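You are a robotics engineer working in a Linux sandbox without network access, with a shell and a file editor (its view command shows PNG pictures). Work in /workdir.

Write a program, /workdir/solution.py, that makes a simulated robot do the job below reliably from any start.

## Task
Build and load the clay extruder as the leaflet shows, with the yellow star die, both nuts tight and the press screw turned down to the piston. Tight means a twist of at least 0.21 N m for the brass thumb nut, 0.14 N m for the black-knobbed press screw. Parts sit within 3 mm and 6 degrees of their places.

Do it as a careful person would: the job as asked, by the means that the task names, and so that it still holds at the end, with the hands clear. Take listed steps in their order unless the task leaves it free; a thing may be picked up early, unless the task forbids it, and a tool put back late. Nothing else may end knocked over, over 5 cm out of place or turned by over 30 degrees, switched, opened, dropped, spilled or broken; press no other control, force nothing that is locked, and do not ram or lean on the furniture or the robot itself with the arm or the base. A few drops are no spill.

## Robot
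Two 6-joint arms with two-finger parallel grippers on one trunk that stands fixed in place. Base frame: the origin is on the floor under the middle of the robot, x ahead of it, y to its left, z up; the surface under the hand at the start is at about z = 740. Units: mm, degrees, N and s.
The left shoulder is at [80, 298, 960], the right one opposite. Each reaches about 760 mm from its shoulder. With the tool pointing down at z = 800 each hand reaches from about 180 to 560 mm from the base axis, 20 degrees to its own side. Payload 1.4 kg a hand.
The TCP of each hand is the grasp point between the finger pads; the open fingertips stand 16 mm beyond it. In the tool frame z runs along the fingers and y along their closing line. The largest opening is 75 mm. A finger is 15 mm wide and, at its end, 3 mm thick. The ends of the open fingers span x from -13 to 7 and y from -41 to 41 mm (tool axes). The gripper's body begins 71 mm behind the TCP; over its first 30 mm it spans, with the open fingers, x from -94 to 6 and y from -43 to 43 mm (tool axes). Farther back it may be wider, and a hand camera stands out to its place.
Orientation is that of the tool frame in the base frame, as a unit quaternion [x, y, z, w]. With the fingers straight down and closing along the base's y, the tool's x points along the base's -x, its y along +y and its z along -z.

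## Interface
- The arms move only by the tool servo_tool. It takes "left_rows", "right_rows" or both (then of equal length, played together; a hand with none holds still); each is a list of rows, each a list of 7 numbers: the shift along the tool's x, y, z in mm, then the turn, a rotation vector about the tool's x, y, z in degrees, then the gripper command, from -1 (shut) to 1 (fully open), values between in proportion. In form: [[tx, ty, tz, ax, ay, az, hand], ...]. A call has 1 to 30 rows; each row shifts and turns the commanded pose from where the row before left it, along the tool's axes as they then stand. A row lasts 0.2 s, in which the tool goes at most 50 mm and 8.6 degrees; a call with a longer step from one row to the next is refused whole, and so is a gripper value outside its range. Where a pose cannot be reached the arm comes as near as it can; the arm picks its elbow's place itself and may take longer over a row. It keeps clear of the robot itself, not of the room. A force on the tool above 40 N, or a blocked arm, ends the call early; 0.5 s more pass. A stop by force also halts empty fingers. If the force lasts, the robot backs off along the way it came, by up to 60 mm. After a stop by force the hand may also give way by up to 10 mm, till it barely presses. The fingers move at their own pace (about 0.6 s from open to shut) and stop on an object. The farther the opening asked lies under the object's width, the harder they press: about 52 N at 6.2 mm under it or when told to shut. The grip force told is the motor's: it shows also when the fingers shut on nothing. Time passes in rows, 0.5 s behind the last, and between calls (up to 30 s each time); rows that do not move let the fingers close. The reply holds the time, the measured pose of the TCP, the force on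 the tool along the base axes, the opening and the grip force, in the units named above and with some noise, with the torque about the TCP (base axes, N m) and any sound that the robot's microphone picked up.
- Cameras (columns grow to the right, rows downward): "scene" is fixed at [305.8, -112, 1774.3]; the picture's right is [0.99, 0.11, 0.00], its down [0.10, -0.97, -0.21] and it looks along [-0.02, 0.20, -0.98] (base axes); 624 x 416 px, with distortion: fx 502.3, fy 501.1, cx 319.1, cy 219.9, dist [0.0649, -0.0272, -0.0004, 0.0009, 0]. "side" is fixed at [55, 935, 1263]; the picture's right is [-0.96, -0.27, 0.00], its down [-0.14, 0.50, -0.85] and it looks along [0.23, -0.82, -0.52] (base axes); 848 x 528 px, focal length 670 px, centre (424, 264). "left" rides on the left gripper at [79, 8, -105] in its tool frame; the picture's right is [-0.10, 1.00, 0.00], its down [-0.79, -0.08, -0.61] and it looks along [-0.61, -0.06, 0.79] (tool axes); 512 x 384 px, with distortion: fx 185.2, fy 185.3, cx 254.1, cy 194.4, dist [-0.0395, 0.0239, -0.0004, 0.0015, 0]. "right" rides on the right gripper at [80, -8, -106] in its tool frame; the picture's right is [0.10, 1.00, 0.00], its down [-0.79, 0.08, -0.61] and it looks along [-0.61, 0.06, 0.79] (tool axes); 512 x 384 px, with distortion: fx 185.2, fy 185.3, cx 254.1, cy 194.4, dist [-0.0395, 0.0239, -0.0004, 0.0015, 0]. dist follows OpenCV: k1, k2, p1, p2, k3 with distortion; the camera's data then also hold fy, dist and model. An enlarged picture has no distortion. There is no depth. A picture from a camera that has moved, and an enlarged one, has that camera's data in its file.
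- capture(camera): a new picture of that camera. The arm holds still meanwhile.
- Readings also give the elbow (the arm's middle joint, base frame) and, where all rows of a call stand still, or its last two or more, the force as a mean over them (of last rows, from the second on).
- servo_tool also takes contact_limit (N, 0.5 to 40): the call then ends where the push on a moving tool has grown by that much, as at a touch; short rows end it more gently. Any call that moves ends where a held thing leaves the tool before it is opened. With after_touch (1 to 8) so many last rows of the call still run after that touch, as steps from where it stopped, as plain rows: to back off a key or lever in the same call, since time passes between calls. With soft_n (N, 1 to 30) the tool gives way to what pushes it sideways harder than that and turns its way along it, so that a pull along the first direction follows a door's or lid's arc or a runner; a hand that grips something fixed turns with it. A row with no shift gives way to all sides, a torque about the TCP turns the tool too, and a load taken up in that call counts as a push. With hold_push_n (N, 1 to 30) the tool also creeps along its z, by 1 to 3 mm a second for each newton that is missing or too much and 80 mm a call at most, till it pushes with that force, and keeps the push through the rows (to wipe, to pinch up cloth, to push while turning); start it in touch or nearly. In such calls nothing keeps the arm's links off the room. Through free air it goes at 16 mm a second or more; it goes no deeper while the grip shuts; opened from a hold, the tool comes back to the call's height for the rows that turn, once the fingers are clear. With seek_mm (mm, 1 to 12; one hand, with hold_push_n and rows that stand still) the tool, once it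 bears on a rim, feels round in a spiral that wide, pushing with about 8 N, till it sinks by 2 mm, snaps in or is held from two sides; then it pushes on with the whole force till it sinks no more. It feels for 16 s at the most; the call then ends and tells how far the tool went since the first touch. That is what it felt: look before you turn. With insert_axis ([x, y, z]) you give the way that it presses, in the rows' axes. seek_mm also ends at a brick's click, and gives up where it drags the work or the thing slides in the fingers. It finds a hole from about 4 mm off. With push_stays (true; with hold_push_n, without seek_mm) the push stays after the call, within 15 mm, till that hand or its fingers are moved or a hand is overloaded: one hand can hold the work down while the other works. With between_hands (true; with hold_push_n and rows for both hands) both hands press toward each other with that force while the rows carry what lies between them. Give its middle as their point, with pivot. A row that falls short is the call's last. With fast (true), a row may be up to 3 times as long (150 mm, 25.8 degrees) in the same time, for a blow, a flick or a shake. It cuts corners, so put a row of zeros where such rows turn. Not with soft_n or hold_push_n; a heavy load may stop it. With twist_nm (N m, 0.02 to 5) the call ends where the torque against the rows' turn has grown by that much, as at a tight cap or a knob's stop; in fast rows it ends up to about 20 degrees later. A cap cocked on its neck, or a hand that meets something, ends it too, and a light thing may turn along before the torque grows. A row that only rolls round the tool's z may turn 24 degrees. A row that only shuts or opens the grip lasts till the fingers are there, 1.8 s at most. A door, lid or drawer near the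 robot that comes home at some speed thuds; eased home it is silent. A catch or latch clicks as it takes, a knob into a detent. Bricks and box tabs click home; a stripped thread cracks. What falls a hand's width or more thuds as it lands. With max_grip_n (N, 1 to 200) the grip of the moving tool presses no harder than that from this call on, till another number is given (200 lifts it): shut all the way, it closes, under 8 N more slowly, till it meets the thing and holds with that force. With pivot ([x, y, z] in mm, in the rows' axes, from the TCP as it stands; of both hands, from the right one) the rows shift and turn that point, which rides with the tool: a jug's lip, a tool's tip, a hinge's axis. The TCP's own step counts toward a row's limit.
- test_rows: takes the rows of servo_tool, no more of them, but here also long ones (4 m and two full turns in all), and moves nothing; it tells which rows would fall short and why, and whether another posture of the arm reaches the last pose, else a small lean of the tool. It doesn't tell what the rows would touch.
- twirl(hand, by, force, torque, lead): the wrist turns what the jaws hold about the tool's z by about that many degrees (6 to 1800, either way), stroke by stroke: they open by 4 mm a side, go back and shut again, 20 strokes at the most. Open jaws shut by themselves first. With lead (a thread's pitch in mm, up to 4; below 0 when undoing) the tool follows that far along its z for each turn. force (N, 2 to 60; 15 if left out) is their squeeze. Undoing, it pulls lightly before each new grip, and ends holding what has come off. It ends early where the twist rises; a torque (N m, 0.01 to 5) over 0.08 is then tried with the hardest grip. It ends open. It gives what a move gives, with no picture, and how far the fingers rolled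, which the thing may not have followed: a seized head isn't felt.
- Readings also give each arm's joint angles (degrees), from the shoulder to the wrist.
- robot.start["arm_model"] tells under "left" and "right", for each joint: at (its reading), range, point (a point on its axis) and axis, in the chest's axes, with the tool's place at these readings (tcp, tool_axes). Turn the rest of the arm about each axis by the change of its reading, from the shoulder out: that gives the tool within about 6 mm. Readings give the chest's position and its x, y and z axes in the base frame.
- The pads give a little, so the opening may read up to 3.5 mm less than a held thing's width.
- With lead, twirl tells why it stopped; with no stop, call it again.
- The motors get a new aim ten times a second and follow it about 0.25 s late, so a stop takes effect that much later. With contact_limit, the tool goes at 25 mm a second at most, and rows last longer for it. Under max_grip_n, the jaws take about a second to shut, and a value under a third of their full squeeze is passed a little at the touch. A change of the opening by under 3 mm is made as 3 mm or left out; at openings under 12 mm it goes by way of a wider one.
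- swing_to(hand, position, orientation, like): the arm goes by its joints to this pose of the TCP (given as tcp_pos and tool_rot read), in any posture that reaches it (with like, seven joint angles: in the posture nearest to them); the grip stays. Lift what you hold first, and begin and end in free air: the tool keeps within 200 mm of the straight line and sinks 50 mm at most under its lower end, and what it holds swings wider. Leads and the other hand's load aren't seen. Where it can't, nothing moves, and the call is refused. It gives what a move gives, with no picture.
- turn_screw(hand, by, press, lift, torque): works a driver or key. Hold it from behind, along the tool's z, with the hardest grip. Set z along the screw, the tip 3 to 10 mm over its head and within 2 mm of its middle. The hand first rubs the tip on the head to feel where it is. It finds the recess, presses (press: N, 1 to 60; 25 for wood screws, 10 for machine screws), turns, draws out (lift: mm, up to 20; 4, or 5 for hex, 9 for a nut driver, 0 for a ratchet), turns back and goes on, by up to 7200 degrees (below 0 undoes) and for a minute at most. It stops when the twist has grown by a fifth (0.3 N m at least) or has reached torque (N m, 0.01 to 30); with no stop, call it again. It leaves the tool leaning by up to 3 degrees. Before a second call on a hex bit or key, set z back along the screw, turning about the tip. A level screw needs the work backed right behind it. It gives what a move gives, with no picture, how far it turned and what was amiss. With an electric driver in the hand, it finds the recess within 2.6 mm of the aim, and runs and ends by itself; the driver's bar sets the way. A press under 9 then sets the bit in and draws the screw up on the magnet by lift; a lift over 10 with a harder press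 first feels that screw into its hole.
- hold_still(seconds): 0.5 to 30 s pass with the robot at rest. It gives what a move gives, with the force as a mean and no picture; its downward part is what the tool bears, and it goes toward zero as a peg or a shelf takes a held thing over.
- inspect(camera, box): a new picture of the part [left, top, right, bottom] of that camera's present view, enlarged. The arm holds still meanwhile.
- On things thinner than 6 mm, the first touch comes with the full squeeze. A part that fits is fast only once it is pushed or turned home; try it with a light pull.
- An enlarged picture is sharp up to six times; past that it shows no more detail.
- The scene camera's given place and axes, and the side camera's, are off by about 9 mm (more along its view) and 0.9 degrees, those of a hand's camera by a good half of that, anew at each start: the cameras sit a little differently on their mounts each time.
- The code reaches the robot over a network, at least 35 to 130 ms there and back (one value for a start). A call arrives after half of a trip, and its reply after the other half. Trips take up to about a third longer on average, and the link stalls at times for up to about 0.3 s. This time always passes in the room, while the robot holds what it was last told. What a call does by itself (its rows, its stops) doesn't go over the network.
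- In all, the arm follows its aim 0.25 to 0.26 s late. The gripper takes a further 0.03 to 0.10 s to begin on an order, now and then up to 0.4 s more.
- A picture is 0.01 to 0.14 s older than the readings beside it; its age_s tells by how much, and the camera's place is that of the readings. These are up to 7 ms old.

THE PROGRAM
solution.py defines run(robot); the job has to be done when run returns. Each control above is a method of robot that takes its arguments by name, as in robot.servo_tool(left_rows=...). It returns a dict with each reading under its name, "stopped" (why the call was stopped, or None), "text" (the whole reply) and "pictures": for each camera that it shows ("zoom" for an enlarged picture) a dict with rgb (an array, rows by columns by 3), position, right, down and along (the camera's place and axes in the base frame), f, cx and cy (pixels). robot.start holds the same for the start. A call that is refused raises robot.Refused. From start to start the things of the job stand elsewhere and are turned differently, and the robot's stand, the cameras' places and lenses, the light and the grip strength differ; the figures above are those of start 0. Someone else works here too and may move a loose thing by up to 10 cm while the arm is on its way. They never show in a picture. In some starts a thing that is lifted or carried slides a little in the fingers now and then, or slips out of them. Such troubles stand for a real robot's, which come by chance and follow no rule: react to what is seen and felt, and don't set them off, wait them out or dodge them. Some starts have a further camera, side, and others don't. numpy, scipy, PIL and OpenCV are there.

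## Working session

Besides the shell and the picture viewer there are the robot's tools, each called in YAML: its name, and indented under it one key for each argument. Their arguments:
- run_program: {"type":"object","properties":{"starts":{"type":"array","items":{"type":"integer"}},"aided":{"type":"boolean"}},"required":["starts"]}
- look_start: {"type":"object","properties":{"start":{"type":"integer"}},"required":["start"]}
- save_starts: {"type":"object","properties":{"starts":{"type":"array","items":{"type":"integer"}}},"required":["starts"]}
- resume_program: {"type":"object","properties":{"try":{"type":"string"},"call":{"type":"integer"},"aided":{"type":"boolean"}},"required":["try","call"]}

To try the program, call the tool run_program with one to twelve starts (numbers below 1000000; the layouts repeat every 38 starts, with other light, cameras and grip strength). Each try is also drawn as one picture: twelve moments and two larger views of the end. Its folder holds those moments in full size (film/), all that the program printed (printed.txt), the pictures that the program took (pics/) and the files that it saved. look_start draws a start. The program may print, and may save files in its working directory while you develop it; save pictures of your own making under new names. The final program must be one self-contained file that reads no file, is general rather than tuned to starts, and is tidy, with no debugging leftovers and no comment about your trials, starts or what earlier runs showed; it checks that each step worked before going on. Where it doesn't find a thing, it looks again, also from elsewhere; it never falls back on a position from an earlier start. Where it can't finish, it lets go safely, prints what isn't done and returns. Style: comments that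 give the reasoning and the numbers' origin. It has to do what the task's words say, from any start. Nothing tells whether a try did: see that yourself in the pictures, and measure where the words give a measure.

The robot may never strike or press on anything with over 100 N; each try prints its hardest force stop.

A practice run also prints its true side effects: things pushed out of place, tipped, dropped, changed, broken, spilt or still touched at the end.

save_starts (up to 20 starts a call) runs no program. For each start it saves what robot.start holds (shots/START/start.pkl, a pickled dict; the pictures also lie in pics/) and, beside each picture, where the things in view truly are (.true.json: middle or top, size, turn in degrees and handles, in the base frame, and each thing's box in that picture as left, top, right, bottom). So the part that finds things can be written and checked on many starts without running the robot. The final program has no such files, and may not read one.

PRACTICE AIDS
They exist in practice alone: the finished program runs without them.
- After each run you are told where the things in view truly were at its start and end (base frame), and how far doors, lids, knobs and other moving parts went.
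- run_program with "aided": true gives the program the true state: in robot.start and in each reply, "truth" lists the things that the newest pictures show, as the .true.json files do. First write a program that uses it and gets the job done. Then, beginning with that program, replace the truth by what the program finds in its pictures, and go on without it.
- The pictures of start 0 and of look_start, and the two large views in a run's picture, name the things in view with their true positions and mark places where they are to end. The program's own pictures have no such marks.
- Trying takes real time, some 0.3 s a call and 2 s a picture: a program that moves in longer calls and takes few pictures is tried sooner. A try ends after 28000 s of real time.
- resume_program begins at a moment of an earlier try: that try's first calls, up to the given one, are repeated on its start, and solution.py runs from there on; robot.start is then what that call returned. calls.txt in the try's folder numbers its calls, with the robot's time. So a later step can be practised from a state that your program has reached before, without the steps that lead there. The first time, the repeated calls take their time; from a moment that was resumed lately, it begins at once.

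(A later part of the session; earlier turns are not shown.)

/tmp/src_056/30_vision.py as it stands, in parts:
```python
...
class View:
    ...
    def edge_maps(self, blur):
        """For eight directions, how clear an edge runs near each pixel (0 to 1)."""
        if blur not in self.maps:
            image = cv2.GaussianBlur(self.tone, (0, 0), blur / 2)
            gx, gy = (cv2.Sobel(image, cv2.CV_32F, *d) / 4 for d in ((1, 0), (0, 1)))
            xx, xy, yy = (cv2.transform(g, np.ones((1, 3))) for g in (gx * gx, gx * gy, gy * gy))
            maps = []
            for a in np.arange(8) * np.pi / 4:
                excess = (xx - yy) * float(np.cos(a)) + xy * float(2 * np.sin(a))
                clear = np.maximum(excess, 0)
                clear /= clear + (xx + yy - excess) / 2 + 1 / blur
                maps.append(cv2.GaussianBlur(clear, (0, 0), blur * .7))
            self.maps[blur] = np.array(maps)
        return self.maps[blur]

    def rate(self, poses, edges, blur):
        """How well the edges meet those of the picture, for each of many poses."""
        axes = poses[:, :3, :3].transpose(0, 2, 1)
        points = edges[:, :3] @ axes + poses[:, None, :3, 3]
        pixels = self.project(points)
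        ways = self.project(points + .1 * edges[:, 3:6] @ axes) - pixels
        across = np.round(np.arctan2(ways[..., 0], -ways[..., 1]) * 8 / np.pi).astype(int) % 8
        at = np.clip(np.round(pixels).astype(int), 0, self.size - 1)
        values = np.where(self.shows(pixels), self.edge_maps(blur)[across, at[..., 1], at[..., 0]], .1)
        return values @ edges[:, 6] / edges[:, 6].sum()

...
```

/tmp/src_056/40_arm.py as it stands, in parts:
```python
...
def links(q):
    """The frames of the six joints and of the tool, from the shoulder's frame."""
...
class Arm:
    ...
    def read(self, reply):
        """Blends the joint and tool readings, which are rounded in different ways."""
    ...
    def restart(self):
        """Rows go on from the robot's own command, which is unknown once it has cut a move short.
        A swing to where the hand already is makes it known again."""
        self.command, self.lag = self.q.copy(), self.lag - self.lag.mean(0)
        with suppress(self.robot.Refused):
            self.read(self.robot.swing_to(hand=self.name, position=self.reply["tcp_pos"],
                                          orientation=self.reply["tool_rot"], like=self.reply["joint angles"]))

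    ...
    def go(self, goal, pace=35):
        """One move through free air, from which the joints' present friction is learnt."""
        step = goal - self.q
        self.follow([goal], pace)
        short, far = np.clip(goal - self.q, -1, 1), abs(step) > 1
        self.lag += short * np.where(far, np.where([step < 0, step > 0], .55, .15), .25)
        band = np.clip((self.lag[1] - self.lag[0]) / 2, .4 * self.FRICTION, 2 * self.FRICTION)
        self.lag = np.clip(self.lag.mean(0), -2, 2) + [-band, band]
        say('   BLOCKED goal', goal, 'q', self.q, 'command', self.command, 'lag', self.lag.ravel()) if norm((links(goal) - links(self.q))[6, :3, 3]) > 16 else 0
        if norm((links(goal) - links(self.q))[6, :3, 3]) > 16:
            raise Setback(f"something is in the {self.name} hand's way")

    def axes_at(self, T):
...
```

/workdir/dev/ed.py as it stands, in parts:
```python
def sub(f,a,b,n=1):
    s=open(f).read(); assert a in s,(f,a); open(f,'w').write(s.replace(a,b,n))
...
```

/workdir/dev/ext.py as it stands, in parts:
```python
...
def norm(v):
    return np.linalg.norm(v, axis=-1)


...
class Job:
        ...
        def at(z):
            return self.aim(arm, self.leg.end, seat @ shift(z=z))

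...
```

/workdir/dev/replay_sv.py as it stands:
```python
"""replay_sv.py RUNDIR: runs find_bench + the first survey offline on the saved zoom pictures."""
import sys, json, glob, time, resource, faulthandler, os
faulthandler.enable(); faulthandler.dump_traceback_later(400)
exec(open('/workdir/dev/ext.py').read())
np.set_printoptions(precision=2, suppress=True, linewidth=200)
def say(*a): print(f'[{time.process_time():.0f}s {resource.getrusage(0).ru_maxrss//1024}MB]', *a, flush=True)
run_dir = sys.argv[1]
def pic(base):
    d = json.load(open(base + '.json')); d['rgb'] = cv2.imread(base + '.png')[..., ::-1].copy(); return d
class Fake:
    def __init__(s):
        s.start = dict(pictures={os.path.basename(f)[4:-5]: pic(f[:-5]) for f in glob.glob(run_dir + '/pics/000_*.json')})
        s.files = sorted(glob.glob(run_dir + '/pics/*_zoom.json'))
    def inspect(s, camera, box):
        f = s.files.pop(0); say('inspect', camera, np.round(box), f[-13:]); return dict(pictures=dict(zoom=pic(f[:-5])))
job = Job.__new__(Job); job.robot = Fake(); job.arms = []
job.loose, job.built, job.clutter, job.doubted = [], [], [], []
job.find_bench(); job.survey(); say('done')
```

```bash
cd /workdir; cat > solution.py <<'E'
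def run(robot):
    print(" | ".join(l for l in robot.start["text"].split("\n") if not l.startswith(("right", "chest", "left_g", "left_elb", "left joints", "left_ft_t", "left_tool"))))
E
sed -n 130,172p runs/056_start310/calls.txt | tr '\n' ';'; ls -la runs/056_start310 runs/064_start310
```

```text
130 191.2 s servo_tool;131 193.0 s servo_tool;132 195.7 s servo_tool;133 197.2 s servo_tool;134 202.7 s servo_tool;135 203.1 s inspect;136 204.4 s hold_still;137 204.6 s inspect;138 205.2 s inspect;139 205.7 s inspect;140 207.3 s servo_tool;141 209.1 s servo_tool;142 210.8 s servo_tool;143 212.6 s servo_tool;144 213.9 s servo_tool;145 215.7 s servo_tool;146 217.6 s servo_tool;147 219.3 s servo_tool;148 220.8 s servo_tool;149 222.5 s servo_tool;150 224.3 s servo_tool;151 226.0 s servo_tool;152 227.9 s servo_tool;153 229.8 s servo_tool;154 231.4 s servo_tool;155 232.5 s servo_tool;156 232.8 s inspect;157 234.0 s hold_still;158 234.3 s inspect;159 235.0 s inspect;160 235.3 s inspect;161 236.9 s servo_tool;162 238.2 s servo_tool;163 240.0 s servo_tool;164 241.8 s servo_tool;165 243.5 s servo_tool;166 244.9 s servo_tool;167 246.2 s servo_tool;168 247.9 s servo_tool;169 249.8 s servo_tool;170 251.4 s servo_tool;171 253.0 s servo_tool;172 261.1 s servo_tool;runs/056_start310:
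total 1800
drwxr-xr-x   4 agent agent    4096 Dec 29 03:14 .
drwxr-xr-x 221 agent agent   12288 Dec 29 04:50 ..
-rw-r--r--   1 agent agent    3806 Jan  1  1970 calls.txt
drwxr-xr-x   2 agent agent    4096 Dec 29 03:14 film
-rw-r--r--   1 agent agent 1671201 Jan  1  1970 film.png
drwxr-xr-x   2 agent agent    4096 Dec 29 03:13 pics
-rw-r--r--   1 agent agent     986 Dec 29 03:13 printed.txt
-rw-r--r--   1 agent agent  134897 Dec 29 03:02 solution.py

runs/064_start310:
total 1008
drwxr-xr-x   3 agent agent   4096 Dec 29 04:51 .
drwxr-xr-x 221 agent agent  12288 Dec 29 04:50 ..
-rw-r--r--   1 agent agent   3223 Jan  1  1970 calls.txt
drwxr-xr-x   2 agent agent   4096 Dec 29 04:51 film
-rw-r--r--   1 agent agent 998055 Jan  1  1970 film.png
-rw-r--r--   1 agent agent    576 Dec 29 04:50 printed.txt
-rw-r--r--   1 agent agent    668 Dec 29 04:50 solution.py
```

resume_program:
  try: "056_start310"
  call: 140

```text
start 310: the program ran to its end; ended at 207 s after 0 calls; force stops 0; side effects: ex holder is still touched; picture: runs/065_start310/film.png
truly, at the start (base frame, mm): white catch tile middle [393.0, 155.0, 758.0], turned -90.0 degrees; silver die holder middle [398.0, 290.0, 758.0], turned -90.0 degrees; yellow star die middle [364.0, -161.0, 758.0], turned 172.0 degrees; aluminium barrel middle [509.0, 237.0, 782.0], turned 134.0 degrees; terracotta clay slug middle [470.0, 486.0, 760.0], turned -173.0 degrees; black piston middle [418.0, 407.0, 764.0], turned -117.0 degrees; steel spacer tube middle [588.0, 230.0, 789.0], turned -90.0 degrees; steel spacer tube middle [588.0, 300.0, 789.0], turned -90.0 degrees; red yoke middle [493.0, -121.0, 759.0], turned -89.0 degrees; brass thumb nut middle [397.0, -255.0, 759.0], turned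 -17.0 degrees; brass thumb nut middle [551.0, -189.0, 759.0], turned 10.0 degrees; black-knobbed press screw middle [570.0, -80.0, 767.0], turned -25.0 degrees; blue coil die middle [388.0, 75.0, 758.0], turned -90.0 degrees; extruder parts board middle [488.0, 70.0, 761.0], turned -90.0 degrees; red extruder stand middle [533.0, 70.0, 827.0], turned -90.0 degrees; green strip die middle [388.0, -85.0, 758.0], turned -90.0 degrees
truly, at the end (base frame, mm): white catch tile middle [534.0, 70.0, 767.0], turned -90.0 degrees; silver die holder middle [532.0, 75.0, 914.0], turned -90.0 degrees; yellow star die middle [364.0, -161.0, 758.0], turned 172.0 degrees; aluminium barrel middle [509.0, 237.0, 782.0], turned 134.0 degrees; terracotta clay slug middle [470.0, 486.0, 760.0], turned -173.0 degrees; black piston middle [418.0, 407.0, 764.0], turned -117.0 degrees; steel spacer tube middle [588.0, 230.0, 789.0], turned -90.0 degrees; steel spacer tube middle [588.0, 300.0, 789.0], turned -90.0 degrees; red yoke middle [493.0, -121.0, 759.0], turned -89.0 degrees; brass thumb nut middle [397.0, -255.0, 759.0], turned -17.0 degrees; brass thumb nut middle [551.0, -189.0, 759.0], turned 10.0 degrees; black-knobbed press screw middle [573.0, -76.0, 767.0], turned 21.0 degrees; red extruder stand middle [533.0, 70.0, 827.0], turned -90.0 degrees; extruder parts board middle [488.0, 70.0, 761.0], turned -90.0 degrees; blue coil die middle [388.0, 75.0, 758.0], turned -90.0 degrees; green strip die middle [388.0, -85.0, 758.0], turned -90.0 degrees
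time_s: 207.3 | left_tcp_pos: [539.6, 58.5, 943.7] | left_ft_force: [-6.6, 1.9, -4.5] | left_joint angles: [22.4, 52.9, 0.0, 37.6, 70.9, 62.8, -65.5]
```

resume_program:
  try: "056_start310"
  call: 145

```text
start 310: the program ran to its end; ended at 216 s after 0 calls; force stops 0; side effects: ex holder is still touched; picture: runs/066_start310/film.png
truly, at the start (base frame, mm): white catch tile middle [393.0, 155.0, 758.0], turned -90.0 degrees; silver die holder middle [398.0, 290.0, 758.0], turned -90.0 degrees; yellow star die middle [364.0, -161.0, 758.0], turned 172.0 degrees; aluminium barrel middle [509.0, 237.0, 782.0], turned 134.0 degrees; terracotta clay slug middle [470.0, 486.0, 760.0], turned -173.0 degrees; black piston middle [418.0, 407.0, 764.0], turned -117.0 degrees; steel spacer tube middle [588.0, 230.0, 789.0], turned -90.0 degrees; steel spacer tube middle [588.0, 300.0, 789.0], turned -90.0 degrees; red yoke middle [493.0, -121.0, 759.0], turned -89.0 degrees; brass thumb nut middle [397.0, -255.0, 759.0], turned -17.0 degrees; brass thumb nut middle [551.0, -189.0, 759.0], turned 10.0 degrees; black-knobbed press screw middle [570.0, -80.0, 767.0], turned -25.0 degrees; blue coil die middle [388.0, 75.0, 758.0], turned -90.0 degrees; extruder parts board middle [488.0, 70.0, 761.0], turned -90.0 degrees; red extruder stand middle [533.0, 70.0, 827.0], turned -90.0 degrees; green strip die middle [388.0, -85.0, 758.0], turned -90.0 degrees
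truly, at the end (base frame, mm): white catch tile middle [534.0, 70.0, 767.0], turned -90.0 degrees; silver die holder middle [532.0, 75.0, 909.0], turned -90.0 degrees; yellow star die middle [364.0, -161.0, 758.0], turned 172.0 degrees; aluminium barrel middle [509.0, 237.0, 782.0], turned 134.0 degrees; terracotta clay slug middle [470.0, 486.0, 760.0], turned -173.0 degrees; black piston middle [418.0, 407.0, 764.0], turned -117.0 degrees; steel spacer tube middle [588.0, 230.0, 789.0], turned -90.0 degrees; steel spacer tube middle [588.0, 300.0, 789.0], turned -90.0 degrees; red yoke middle [493.0, -121.0, 759.0], turned -89.0 degrees; brass thumb nut middle [397.0, -255.0, 759.0], turned -17.0 degrees; brass thumb nut middle [551.0, -189.0, 759.0], turned 10.0 degrees; black-knobbed press screw middle [573.0, -76.0, 767.0], turned 21.0 degrees; red extruder stand middle [533.0, 70.0, 827.0], turned -90.0 degrees; extruder parts board middle [488.0, 70.0, 761.0], turned -90.0 degrees; blue coil die middle [388.0, 75.0, 758.0], turned -90.0 degrees; green strip die middle [388.0, -85.0, 758.0], turned -90.0 degrees
time_s: 215.7 | left_tcp_pos: [536.7, 61.7, 936.0] | left_ft_force: [4.9, -2.7, 1.4] | left_joint angles: [22.3, 50.4, 0.0, 43.9, 67.1, 62.9, -65.8]
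```

resume_program:
  try: "056_start310"
  call: 147

```text
start 310: the program ran to its end; ended at 219 s after 0 calls; force stops 0; side effects: ex holder is still touched; picture: runs/067_start310/film.png
truly, at the start (base frame, mm): white catch tile middle [393.0, 155.0, 758.0], turned -90.0 degrees; silver die holder middle [398.0, 290.0, 758.0], turned -90.0 degrees; yellow star die middle [364.0, -161.0, 758.0], turned 172.0 degrees; aluminium barrel middle [509.0, 237.0, 782.0], turned 134.0 degrees; terracotta clay slug middle [470.0, 486.0, 760.0], turned -173.0 degrees; black piston middle [418.0, 407.0, 764.0], turned -117.0 degrees; steel spacer tube middle [588.0, 230.0, 789.0], turned -90.0 degrees; steel spacer tube middle [588.0, 300.0, 789.0], turned -90.0 degrees; red yoke middle [493.0, -121.0, 759.0], turned -89.0 degrees; brass thumb nut middle [397.0, -255.0, 759.0], turned -17.0 degrees; brass thumb nut middle [551.0, -189.0, 759.0], turned 10.0 degrees; black-knobbed press screw middle [570.0, -80.0, 767.0], turned -25.0 degrees; blue coil die middle [388.0, 75.0, 758.0], turned -90.0 degrees; extruder parts board middle [488.0, 70.0, 761.0], turned -90.0 degrees; red extruder stand middle [533.0, 70.0, 827.0], turned -90.0 degrees; green strip die middle [388.0, -85.0, 758.0], turned -90.0 degrees
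truly, at the end (base frame, mm): white catch tile middle [534.0, 70.0, 767.0], turned -90.0 degrees; silver die holder middle [531.0, 75.0, 909.0], turned -90.0 degrees; yellow star die middle [364.0, -161.0, 758.0], turned 172.0 degrees; aluminium barrel middle [509.0, 237.0, 782.0], turned 134.0 degrees; terracotta clay slug middle [470.0, 486.0, 760.0], turned -173.0 degrees; black piston middle [418.0, 407.0, 764.0], turned -117.0 degrees; steel spacer tube middle [588.0, 230.0, 789.0], turned -90.0 degrees; steel spacer tube middle [588.0, 300.0, 789.0], turned -90.0 degrees; red yoke middle [493.0, -121.0, 759.0], turned -89.0 degrees; brass thumb nut middle [397.0, -255.0, 759.0], turned -17.0 degrees; brass thumb nut middle [551.0, -189.0, 759.0], turned 10.0 degrees; black-knobbed press screw middle [573.0, -76.0, 767.0], turned 21.0 degrees; red extruder stand middle [533.0, 70.0, 827.0], turned -90.0 degrees; extruder parts board middle [488.0, 70.0, 761.0], turned -90.0 degrees; blue coil die middle [388.0, 75.0, 758.0], turned -90.0 degrees; green strip die middle [388.0, -85.0, 758.0], turned -90.0 degrees
time_s: 219.3 | left_tcp_pos: [535.6, 59.3, 935.6] | left_ft_force: [1.5, -0.7, 0.6] | left_joint angles: [22.5, 50.6, 0.0, 43.6, 67.3, 62.8, -65.5]
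```

resume_program:
  try: "056_start310"
  call: 150

```text
start 310: the program ran to its end; ended at 224 s after 0 calls; force stops 0; side effects: ex holder is still touched; picture: runs/068_start310/film.png
truly, at the start (base frame, mm): white catch tile middle [393.0, 155.0, 758.0], turned -90.0 degrees; silver die holder middle [398.0, 290.0, 758.0], turned -90.0 degrees; yellow star die middle [364.0, -161.0, 758.0], turned 172.0 degrees; aluminium barrel middle [509.0, 237.0, 782.0], turned 134.0 degrees; terracotta clay slug middle [470.0, 486.0, 760.0], turned -173.0 degrees; black piston middle [418.0, 407.0, 764.0], turned -117.0 degrees; steel spacer tube middle [588.0, 230.0, 789.0], turned -90.0 degrees; steel spacer tube middle [588.0, 300.0, 789.0], turned -90.0 degrees; red yoke middle [493.0, -121.0, 759.0], turned -89.0 degrees; brass thumb nut middle [397.0, -255.0, 759.0], turned -17.0 degrees; brass thumb nut middle [551.0, -189.0, 759.0], turned 10.0 degrees; black-knobbed press screw middle [570.0, -80.0, 767.0], turned -25.0 degrees; blue coil die middle [388.0, 75.0, 758.0], turned -90.0 degrees; extruder parts board middle [488.0, 70.0, 761.0], turned -90.0 degrees; red extruder stand middle [533.0, 70.0, 827.0], turned -90.0 degrees; green strip die middle [388.0, -85.0, 758.0], turned -90.0 degrees
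truly, at the end (base frame, mm): white catch tile middle [534.0, 70.0, 767.0], turned -90.0 degrees; silver die holder middle [529.0, 75.0, 909.0], turned -90.0 degrees; yellow star die middle [364.0, -161.0, 758.0], turned 172.0 degrees; aluminium barrel middle [509.0, 237.0, 782.0], turned 134.0 degrees; terracotta clay slug middle [470.0, 486.0, 760.0], turned -173.0 degrees; black piston middle [418.0, 407.0, 764.0], turned -117.0 degrees; steel spacer tube middle [588.0, 230.0, 789.0], turned -90.0 degrees; steel spacer tube middle [588.0, 300.0, 789.0], turned -90.0 degrees; red yoke middle [493.0, -121.0, 759.0], turned -89.0 degrees; brass thumb nut middle [397.0, -255.0, 759.0], turned -17.0 degrees; brass thumb nut middle [551.0, -189.0, 759.0], turned 10.0 degrees; black-knobbed press screw middle [573.0, -76.0, 767.0], turned 21.0 degrees; red extruder stand middle [533.0, 70.0, 827.0], turned -90.0 degrees; extruder parts board middle [488.0, 70.0, 761.0], turned -90.0 degrees; blue coil die middle [388.0, 75.0, 758.0], turned -90.0 degrees; green strip die middle [388.0, -85.0, 758.0], turned -90.0 degrees
time_s: 224.3 | left_tcp_pos: [535.2, 62.3, 935.7] | left_ft_force: [5.5, -2.5, 2.6] | left_joint angles: [22.2, 50.8, 0.0, 43.2, 68.1, 62.6, -65.9]
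```

resume_program:
  try: "056_start310"
  call: 152

```text
start 310: the program ran to its end; ended at 228 s after 0 calls; force stops 0; side effects: ex holder is still touched; picture: runs/069_start310/film.png
truly, at the start (base frame, mm): white catch tile middle [393.0, 155.0, 758.0], turned -90.0 degrees; silver die holder middle [398.0, 290.0, 758.0], turned -90.0 degrees; yellow star die middle [364.0, -161.0, 758.0], turned 172.0 degrees; aluminium barrel middle [509.0, 237.0, 782.0], turned 134.0 degrees; terracotta clay slug middle [470.0, 486.0, 760.0], turned -173.0 degrees; black piston middle [418.0, 407.0, 764.0], turned -117.0 degrees; steel spacer tube middle [588.0, 230.0, 789.0], turned -90.0 degrees; steel spacer tube middle [588.0, 300.0, 789.0], turned -90.0 degrees; red yoke middle [493.0, -121.0, 759.0], turned -89.0 degrees; brass thumb nut middle [397.0, -255.0, 759.0], turned -17.0 degrees; brass thumb nut middle [551.0, -189.0, 759.0], turned 10.0 degrees; black-knobbed press screw middle [570.0, -80.0, 767.0], turned -25.0 degrees; blue coil die middle [388.0, 75.0, 758.0], turned -90.0 degrees; extruder parts board middle [488.0, 70.0, 761.0], turned -90.0 degrees; red extruder stand middle [533.0, 70.0, 827.0], turned -90.0 degrees; green strip die middle [388.0, -85.0, 758.0], turned -90.0 degrees
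truly, at the end (base frame, mm): white catch tile middle [534.0, 70.0, 767.0], turned -90.0 degrees; silver die holder middle [530.0, 75.0, 909.0], turned -90.0 degrees; yellow star die middle [364.0, -161.0, 758.0], turned 172.0 degrees; aluminium barrel middle [509.0, 237.0, 782.0], turned 134.0 degrees; terracotta clay slug middle [470.0, 486.0, 760.0], turned -173.0 degrees; black piston middle [418.0, 407.0, 764.0], turned -117.0 degrees; steel spacer tube middle [588.0, 230.0, 789.0], turned -90.0 degrees; steel spacer tube middle [588.0, 300.0, 789.0], turned -90.0 degrees; red yoke middle [493.0, -121.0, 759.0], turned -89.0 degrees; brass thumb nut middle [397.0, -255.0, 759.0], turned -17.0 degrees; brass thumb nut middle [551.0, -189.0, 759.0], turned 10.0 degrees; black-knobbed press screw middle [573.0, -76.0, 767.0], turned 21.0 degrees; red extruder stand middle [533.0, 70.0, 827.0], turned -90.0 degrees; extruder parts board middle [488.0, 70.0, 761.0], turned -90.0 degrees; blue coil die middle [388.0, 75.0, 758.0], turned -90.0 degrees; green strip die middle [388.0, -85.0, 758.0], turned -90.0 degrees
time_s: 227.9 | left_tcp_pos: [533.9, 59.3, 935.6] | left_ft_force: [4.1, -1.7, 1.5] | left_joint angles: [22.6, 49.9, 0.0, 44.9, 66.7, 62.8, -65.3]
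```

resume_program:
  try: "056_start310"
  call: 162

```text
start 310: the program ran to its end; ended at 238 s after 0 calls; force stops 0; side effects: ex holder is still touched; picture: runs/070_start310/film.png
truly, at the start (base frame, mm): white catch tile middle [393.0, 155.0, 758.0], turned -90.0 degrees; silver die holder middle [398.0, 290.0, 758.0], turned -90.0 degrees; yellow star die middle [364.0, -161.0, 758.0], turned 172.0 degrees; aluminium barrel middle [509.0, 237.0, 782.0], turned 134.0 degrees; terracotta clay slug middle [470.0, 486.0, 760.0], turned -173.0 degrees; black piston middle [418.0, 407.0, 764.0], turned -117.0 degrees; steel spacer tube middle [588.0, 230.0, 789.0], turned -90.0 degrees; steel spacer tube middle [588.0, 300.0, 789.0], turned -90.0 degrees; red yoke middle [493.0, -121.0, 759.0], turned -89.0 degrees; brass thumb nut middle [397.0, -255.0, 759.0], turned -17.0 degrees; brass thumb nut middle [551.0, -189.0, 759.0], turned 10.0 degrees; black-knobbed press screw middle [570.0, -80.0, 767.0], turned -25.0 degrees; blue coil die middle [388.0, 75.0, 758.0], turned -90.0 degrees; extruder parts board middle [488.0, 70.0, 761.0], turned -90.0 degrees; red extruder stand middle [533.0, 70.0, 827.0], turned -90.0 degrees; green strip die middle [388.0, -85.0, 758.0], turned -90.0 degrees
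truly, at the end (base frame, mm): white catch tile middle [534.0, 70.0, 767.0], turned -90.0 degrees; silver die holder middle [533.0, 73.0, 914.0], turned -90.0 degrees; yellow star die middle [364.0, -161.0, 758.0], turned 172.0 degrees; aluminium barrel middle [509.0, 237.0, 782.0], turned 134.0 degrees; terracotta clay slug middle [470.0, 486.0, 760.0], turned -173.0 degrees; black piston middle [418.0, 407.0, 764.0], turned -117.0 degrees; steel spacer tube middle [588.0, 230.0, 789.0], turned -90.0 degrees; steel spacer tube middle [588.0, 300.0, 789.0], turned -90.0 degrees; red yoke middle [493.0, -121.0, 759.0], turned -89.0 degrees; brass thumb nut middle [397.0, -255.0, 759.0], turned -17.0 degrees; brass thumb nut middle [551.0, -189.0, 759.0], turned 10.0 degrees; black-knobbed press screw middle [573.0, -76.0, 767.0], turned 21.0 degrees; red extruder stand middle [533.0, 70.0, 827.0], turned -90.0 degrees; extruder parts board middle [488.0, 70.0, 761.0], turned -90.0 degrees; blue coil die middle [388.0, 75.0, 758.0], turned -90.0 degrees; green strip die middle [388.0, -85.0, 758.0], turned -90.0 degrees
time_s: 238.2 | left_tcp_pos: [542.1, 57.2, 944.2] | left_ft_force: [-0.7, -0.3, -3.4] | left_joint angles: [22.4, 54.2, 0.0, 35.1, 72.0, 62.7, -65.6]
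```

resume_program:
  try: "056_start310"
  call: 171

```text
start 310: the program ran to its end; ended at 253 s after 0 calls; force stops 0; side effects: ex holder is still touched; picture: runs/071_start310/film.png
truly, at the start (base frame, mm): white catch tile middle [393.0, 155.0, 758.0], turned -90.0 degrees; silver die holder middle [398.0, 290.0, 758.0], turned -90.0 degrees; yellow star die middle [364.0, -161.0, 758.0], turned 172.0 degrees; aluminium barrel middle [509.0, 237.0, 782.0], turned 134.0 degrees; terracotta clay slug middle [470.0, 486.0, 760.0], turned -173.0 degrees; black piston middle [418.0, 407.0, 764.0], turned -117.0 degrees; steel spacer tube middle [588.0, 230.0, 789.0], turned -90.0 degrees; steel spacer tube middle [588.0, 300.0, 789.0], turned -90.0 degrees; red yoke middle [493.0, -121.0, 759.0], turned -89.0 degrees; brass thumb nut middle [397.0, -255.0, 759.0], turned -17.0 degrees; brass thumb nut middle [551.0, -189.0, 759.0], turned 10.0 degrees; black-knobbed press screw middle [570.0, -80.0, 767.0], turned -25.0 degrees; blue coil die middle [388.0, 75.0, 758.0], turned -90.0 degrees; extruder parts board middle [488.0, 70.0, 761.0], turned -90.0 degrees; red extruder stand middle [533.0, 70.0, 827.0], turned -90.0 degrees; green strip die middle [388.0, -85.0, 758.0], turned -90.0 degrees
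truly, at the end (base frame, mm): white catch tile middle [534.0, 70.0, 767.0], turned -90.0 degrees; silver die holder middle [572.0, 60.0, 925.0], turned -90.0 degrees; yellow star die middle [364.0, -161.0, 758.0], turned 172.0 degrees; aluminium barrel middle [509.0, 237.0, 782.0], turned 134.0 degrees; terracotta clay slug middle [470.0, 486.0, 760.0], turned -173.0 degrees; black piston middle [418.0, 407.0, 764.0], turned -117.0 degrees; steel spacer tube middle [588.0, 230.0, 789.0], turned -90.0 degrees; steel spacer tube middle [588.0, 300.0, 789.0], turned -90.0 degrees; red yoke middle [493.0, -121.0, 759.0], turned -89.0 degrees; brass thumb nut middle [397.0, -255.0, 759.0], turned -17.0 degrees; brass thumb nut middle [551.0, -189.0, 759.0], turned 10.0 degrees; black-knobbed press screw middle [573.0, -76.0, 767.0], turned 21.0 degrees; red extruder stand middle [533.0, 70.0, 827.0], turned -90.0 degrees; extruder parts board middle [488.0, 70.0, 761.0], turned -90.0 degrees; extruder leaflet middle [793.0, 98.0, 873.0], turned -100.0 degrees; blue coil die middle [388.0, 75.0, 758.0], turned -90.0 degrees
time_s: 253.0 | left_tcp_pos: [582.8, 42.3, 961.5] | left_ft_force: [-6.6, 2.0, -4.0] | left_joint angles: [22.4, 56.0, 0.0, 30.9, 63.9, 63.4, -65.5]
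```

resume_program:
  try: "056_start310"
  call: 170

```text
start 310: the program ran to its end; ended at 251 s after 0 calls; force stops 0; side effects: ex holder is still touched; picture: runs/072_start310/film.png
truly, at the start (base frame, mm): white catch tile middle [393.0, 155.0, 758.0], turned -90.0 degrees; silver die holder middle [398.0, 290.0, 758.0], turned -90.0 degrees; yellow star die middle [364.0, -161.0, 758.0], turned 172.0 degrees; aluminium barrel middle [509.0, 237.0, 782.0], turned 134.0 degrees; terracotta clay slug middle [470.0, 486.0, 760.0], turned -173.0 degrees; black piston middle [418.0, 407.0, 764.0], turned -117.0 degrees; steel spacer tube middle [588.0, 230.0, 789.0], turned -90.0 degrees; steel spacer tube middle [588.0, 300.0, 789.0], turned -90.0 degrees; red yoke middle [493.0, -121.0, 759.0], turned -89.0 degrees; brass thumb nut middle [397.0, -255.0, 759.0], turned -17.0 degrees; brass thumb nut middle [551.0, -189.0, 759.0], turned 10.0 degrees; black-knobbed press screw middle [570.0, -80.0, 767.0], turned -25.0 degrees; blue coil die middle [388.0, 75.0, 758.0], turned -90.0 degrees; extruder parts board middle [488.0, 70.0, 761.0], turned -90.0 degrees; red extruder stand middle [533.0, 70.0, 827.0], turned -90.0 degrees; green strip die middle [388.0, -85.0, 758.0], turned -90.0 degrees
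truly, at the end (base frame, mm): white catch tile middle [534.0, 70.0, 767.0], turned -90.0 degrees; silver die holder middle [556.0, 65.0, 911.0], turned -90.0 degrees; yellow star die middle [364.0, -161.0, 758.0], turned 172.0 degrees; aluminium barrel middle [509.0, 237.0, 782.0], turned 134.0 degrees; terracotta clay slug middle [470.0, 486.0, 760.0], turned -173.0 degrees; black piston middle [418.0, 407.0, 764.0], turned -117.0 degrees; steel spacer tube middle [588.0, 230.0, 789.0], turned -90.0 degrees; steel spacer tube middle [588.0, 300.0, 789.0], turned -90.0 degrees; red yoke middle [493.0, -121.0, 759.0], turned -89.0 degrees; brass thumb nut middle [397.0, -255.0, 759.0], turned -17.0 degrees; brass thumb nut middle [551.0, -189.0, 759.0], turned 10.0 degrees; black-knobbed press screw middle [573.0, -76.0, 767.0], turned 21.0 degrees; red extruder stand middle [533.0, 70.0, 827.0], turned -90.0 degrees; extruder parts board middle [488.0, 70.0, 761.0], turned -90.0 degrees; blue coil die middle [388.0, 75.0, 758.0], turned -90.0 degrees; extruder leaflet middle [793.0, 98.0, 873.0], turned -100.0 degrees
time_s: 251.4 | left_tcp_pos: [565.5, 49.1, 942.5] | left_ft_force: [-4.9, 1.2, -3.9] | left_joint angles: [22.4, 55.9, 0.0, 33.6, 66.7, 63.1, -65.4]
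```

resume_program:
  try: "056_start310"
  call: 169

```text
start 310: the program ran to its end; ended at 250 s after 0 calls; force stops 0; side effects: ex holder is still touched; picture: runs/073_start310/film.png
truly, at the start (base frame, mm): white catch tile middle [393.0, 155.0, 758.0], turned -90.0 degrees; silver die holder middle [398.0, 290.0, 758.0], turned -90.0 degrees; yellow star die middle [364.0, -161.0, 758.0], turned 172.0 degrees; aluminium barrel middle [509.0, 237.0, 782.0], turned 134.0 degrees; terracotta clay slug middle [470.0, 486.0, 760.0], turned -173.0 degrees; black piston middle [418.0, 407.0, 764.0], turned -117.0 degrees; steel spacer tube middle [588.0, 230.0, 789.0], turned -90.0 degrees; steel spacer tube middle [588.0, 300.0, 789.0], turned -90.0 degrees; red yoke middle [493.0, -121.0, 759.0], turned -89.0 degrees; brass thumb nut middle [397.0, -255.0, 759.0], turned -17.0 degrees; brass thumb nut middle [551.0, -189.0, 759.0], turned 10.0 degrees; black-knobbed press screw middle [570.0, -80.0, 767.0], turned -25.0 degrees; blue coil die middle [388.0, 75.0, 758.0], turned -90.0 degrees; extruder parts board middle [488.0, 70.0, 761.0], turned -90.0 degrees; red extruder stand middle [533.0, 70.0, 827.0], turned -90.0 degrees; green strip die middle [388.0, -85.0, 758.0], turned -90.0 degrees
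truly, at the end (base frame, mm): white catch tile middle [534.0, 70.0, 767.0], turned -90.0 degrees; silver die holder middle [553.0, 66.0, 915.0], turned -90.0 degrees; yellow star die middle [364.0, -161.0, 758.0], turned 172.0 degrees; aluminium barrel middle [509.0, 237.0, 782.0], turned 134.0 degrees; terracotta clay slug middle [470.0, 486.0, 760.0], turned -173.0 degrees; black piston middle [418.0, 407.0, 764.0], turned -117.0 degrees; steel spacer tube middle [588.0, 230.0, 789.0], turned -90.0 degrees; steel spacer tube middle [588.0, 300.0, 789.0], turned -90.0 degrees; red yoke middle [493.0, -121.0, 759.0], turned -89.0 degrees; brass thumb nut middle [397.0, -255.0, 759.0], turned -17.0 degrees; brass thumb nut middle [551.0, -189.0, 759.0], turned 10.0 degrees; black-knobbed press screw middle [573.0, -76.0, 767.0], turned 21.0 degrees; red extruder stand middle [533.0, 70.0, 827.0], turned -90.0 degrees; extruder parts board middle [488.0, 70.0, 761.0], turned -90.0 degrees; blue coil die middle [388.0, 75.0, 758.0], turned -90.0 degrees; extruder leaflet middle [793.0, 98.0, 873.0], turned -100.0 degrees
time_s: 249.8 | left_tcp_pos: [550.2, 54.9, 921.9] | left_ft_force: [8.0, -3.3, -1.4] | left_joint angles: [22.4, 56.7, 0.0, 35.5, 69.3, 63.1, -65.3]
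```

```bash
cd /workdir; python3 - <<'E'
exec(open('/workdir/dev/ed.py').read())
sub('40_arm.py','''        if norm((links(goal) - links(self.q))[6, :3, 3]) > 16:
            raise Setback''','''        if norm((links(goal) - links(self.q))[6, :3, 3]) > 16:
            self.restart()      # unless something is in the way, the command has been lost track of
            raise Setback''')
sub('30_vision.py','''how clear an edge runs near each pixel (0 to 1)."""''','''how clear an edge runs near each pixel (0 to 255, to save memory)."""''')
sub('30_vision.py','maps.append(cv2.GaussianBlur(clear, (0, 0), blur * .7))','maps.append(cv2.convertScaleAbs(cv2.GaussianBlur(clear, (0, 0), blur * .7), alpha=255))')
sub('30_vision.py','self.edge_maps(blur)[across, at[..., 1], at[..., 0]], .1)','self.edge_maps(blur)[across, at[..., 1], at[..., 0]] / 255, .1)')
E
cd /workdir; python3 build.py final; timeout 500 python3 dev/replay_sv.py runs/056_start311 2>&1 | tail -4 | cut -c1-900
```

```text
[3s 138MB] inspect scene [ 88 245 289 379] 016_zoom.json
[3s 198MB]   scene stand 0.7000250258050414 1366.3999999999999 [ 0.02 -0.14 -0.01 -0.01  0.01 -0.04]
[20s 244MB] SURVEY [('die holder', array([-135.,  257.,    0.]), 1), ('yoke', array([ -80., -221.,    0.]), 0), ('barrel', array([-13., 176.,   0.]), 0), ('spacer', array([ 55., 230.,   0.]), 0), ('spacer', array([ 55., 160.,   0.]), 0), ('white tile', array([-140.,   85.,    0.]), 0), ('yellow star die', array([-145.,  -75.,    0.]), 0), ('piston', array([ 83., 337.,   0.]), 0), ('thumb nut', array([-145., -241.,    0.]), 0), ('thumb nut', array([  12., -321.,    0.]), 0), ('press screw', array([  96., -178.,    3.]), 73), ('clay slug', array([-146.,  402.,    7.]), 90)] 3
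[22s 244MB] done
```

```bash
cd /workdir; rm -rf runs/055_*/pics runs/055_*/fits; du -sh runs/056_start304; df -h . | tail -1; python3 -m py_compile solution.py; awk 'length>120' solution.py | wc -l; grep -c "say(" solution.py; cp solution.py /tmp/final_b.py; rm -rf /tmp/src_074; cp -r src /tmp/src_074; (while sleep 20; do echo $(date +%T) $(free -m | awk '/Mem/{print $7}') $(ps -eo rss --sort=-rss | sed -n 2p); done > /tmp/mem.log 2>&1 &)
```

```text
83M	runs/056_start304
/dev/vda        252G   50G   32G  62% /
0
0
```

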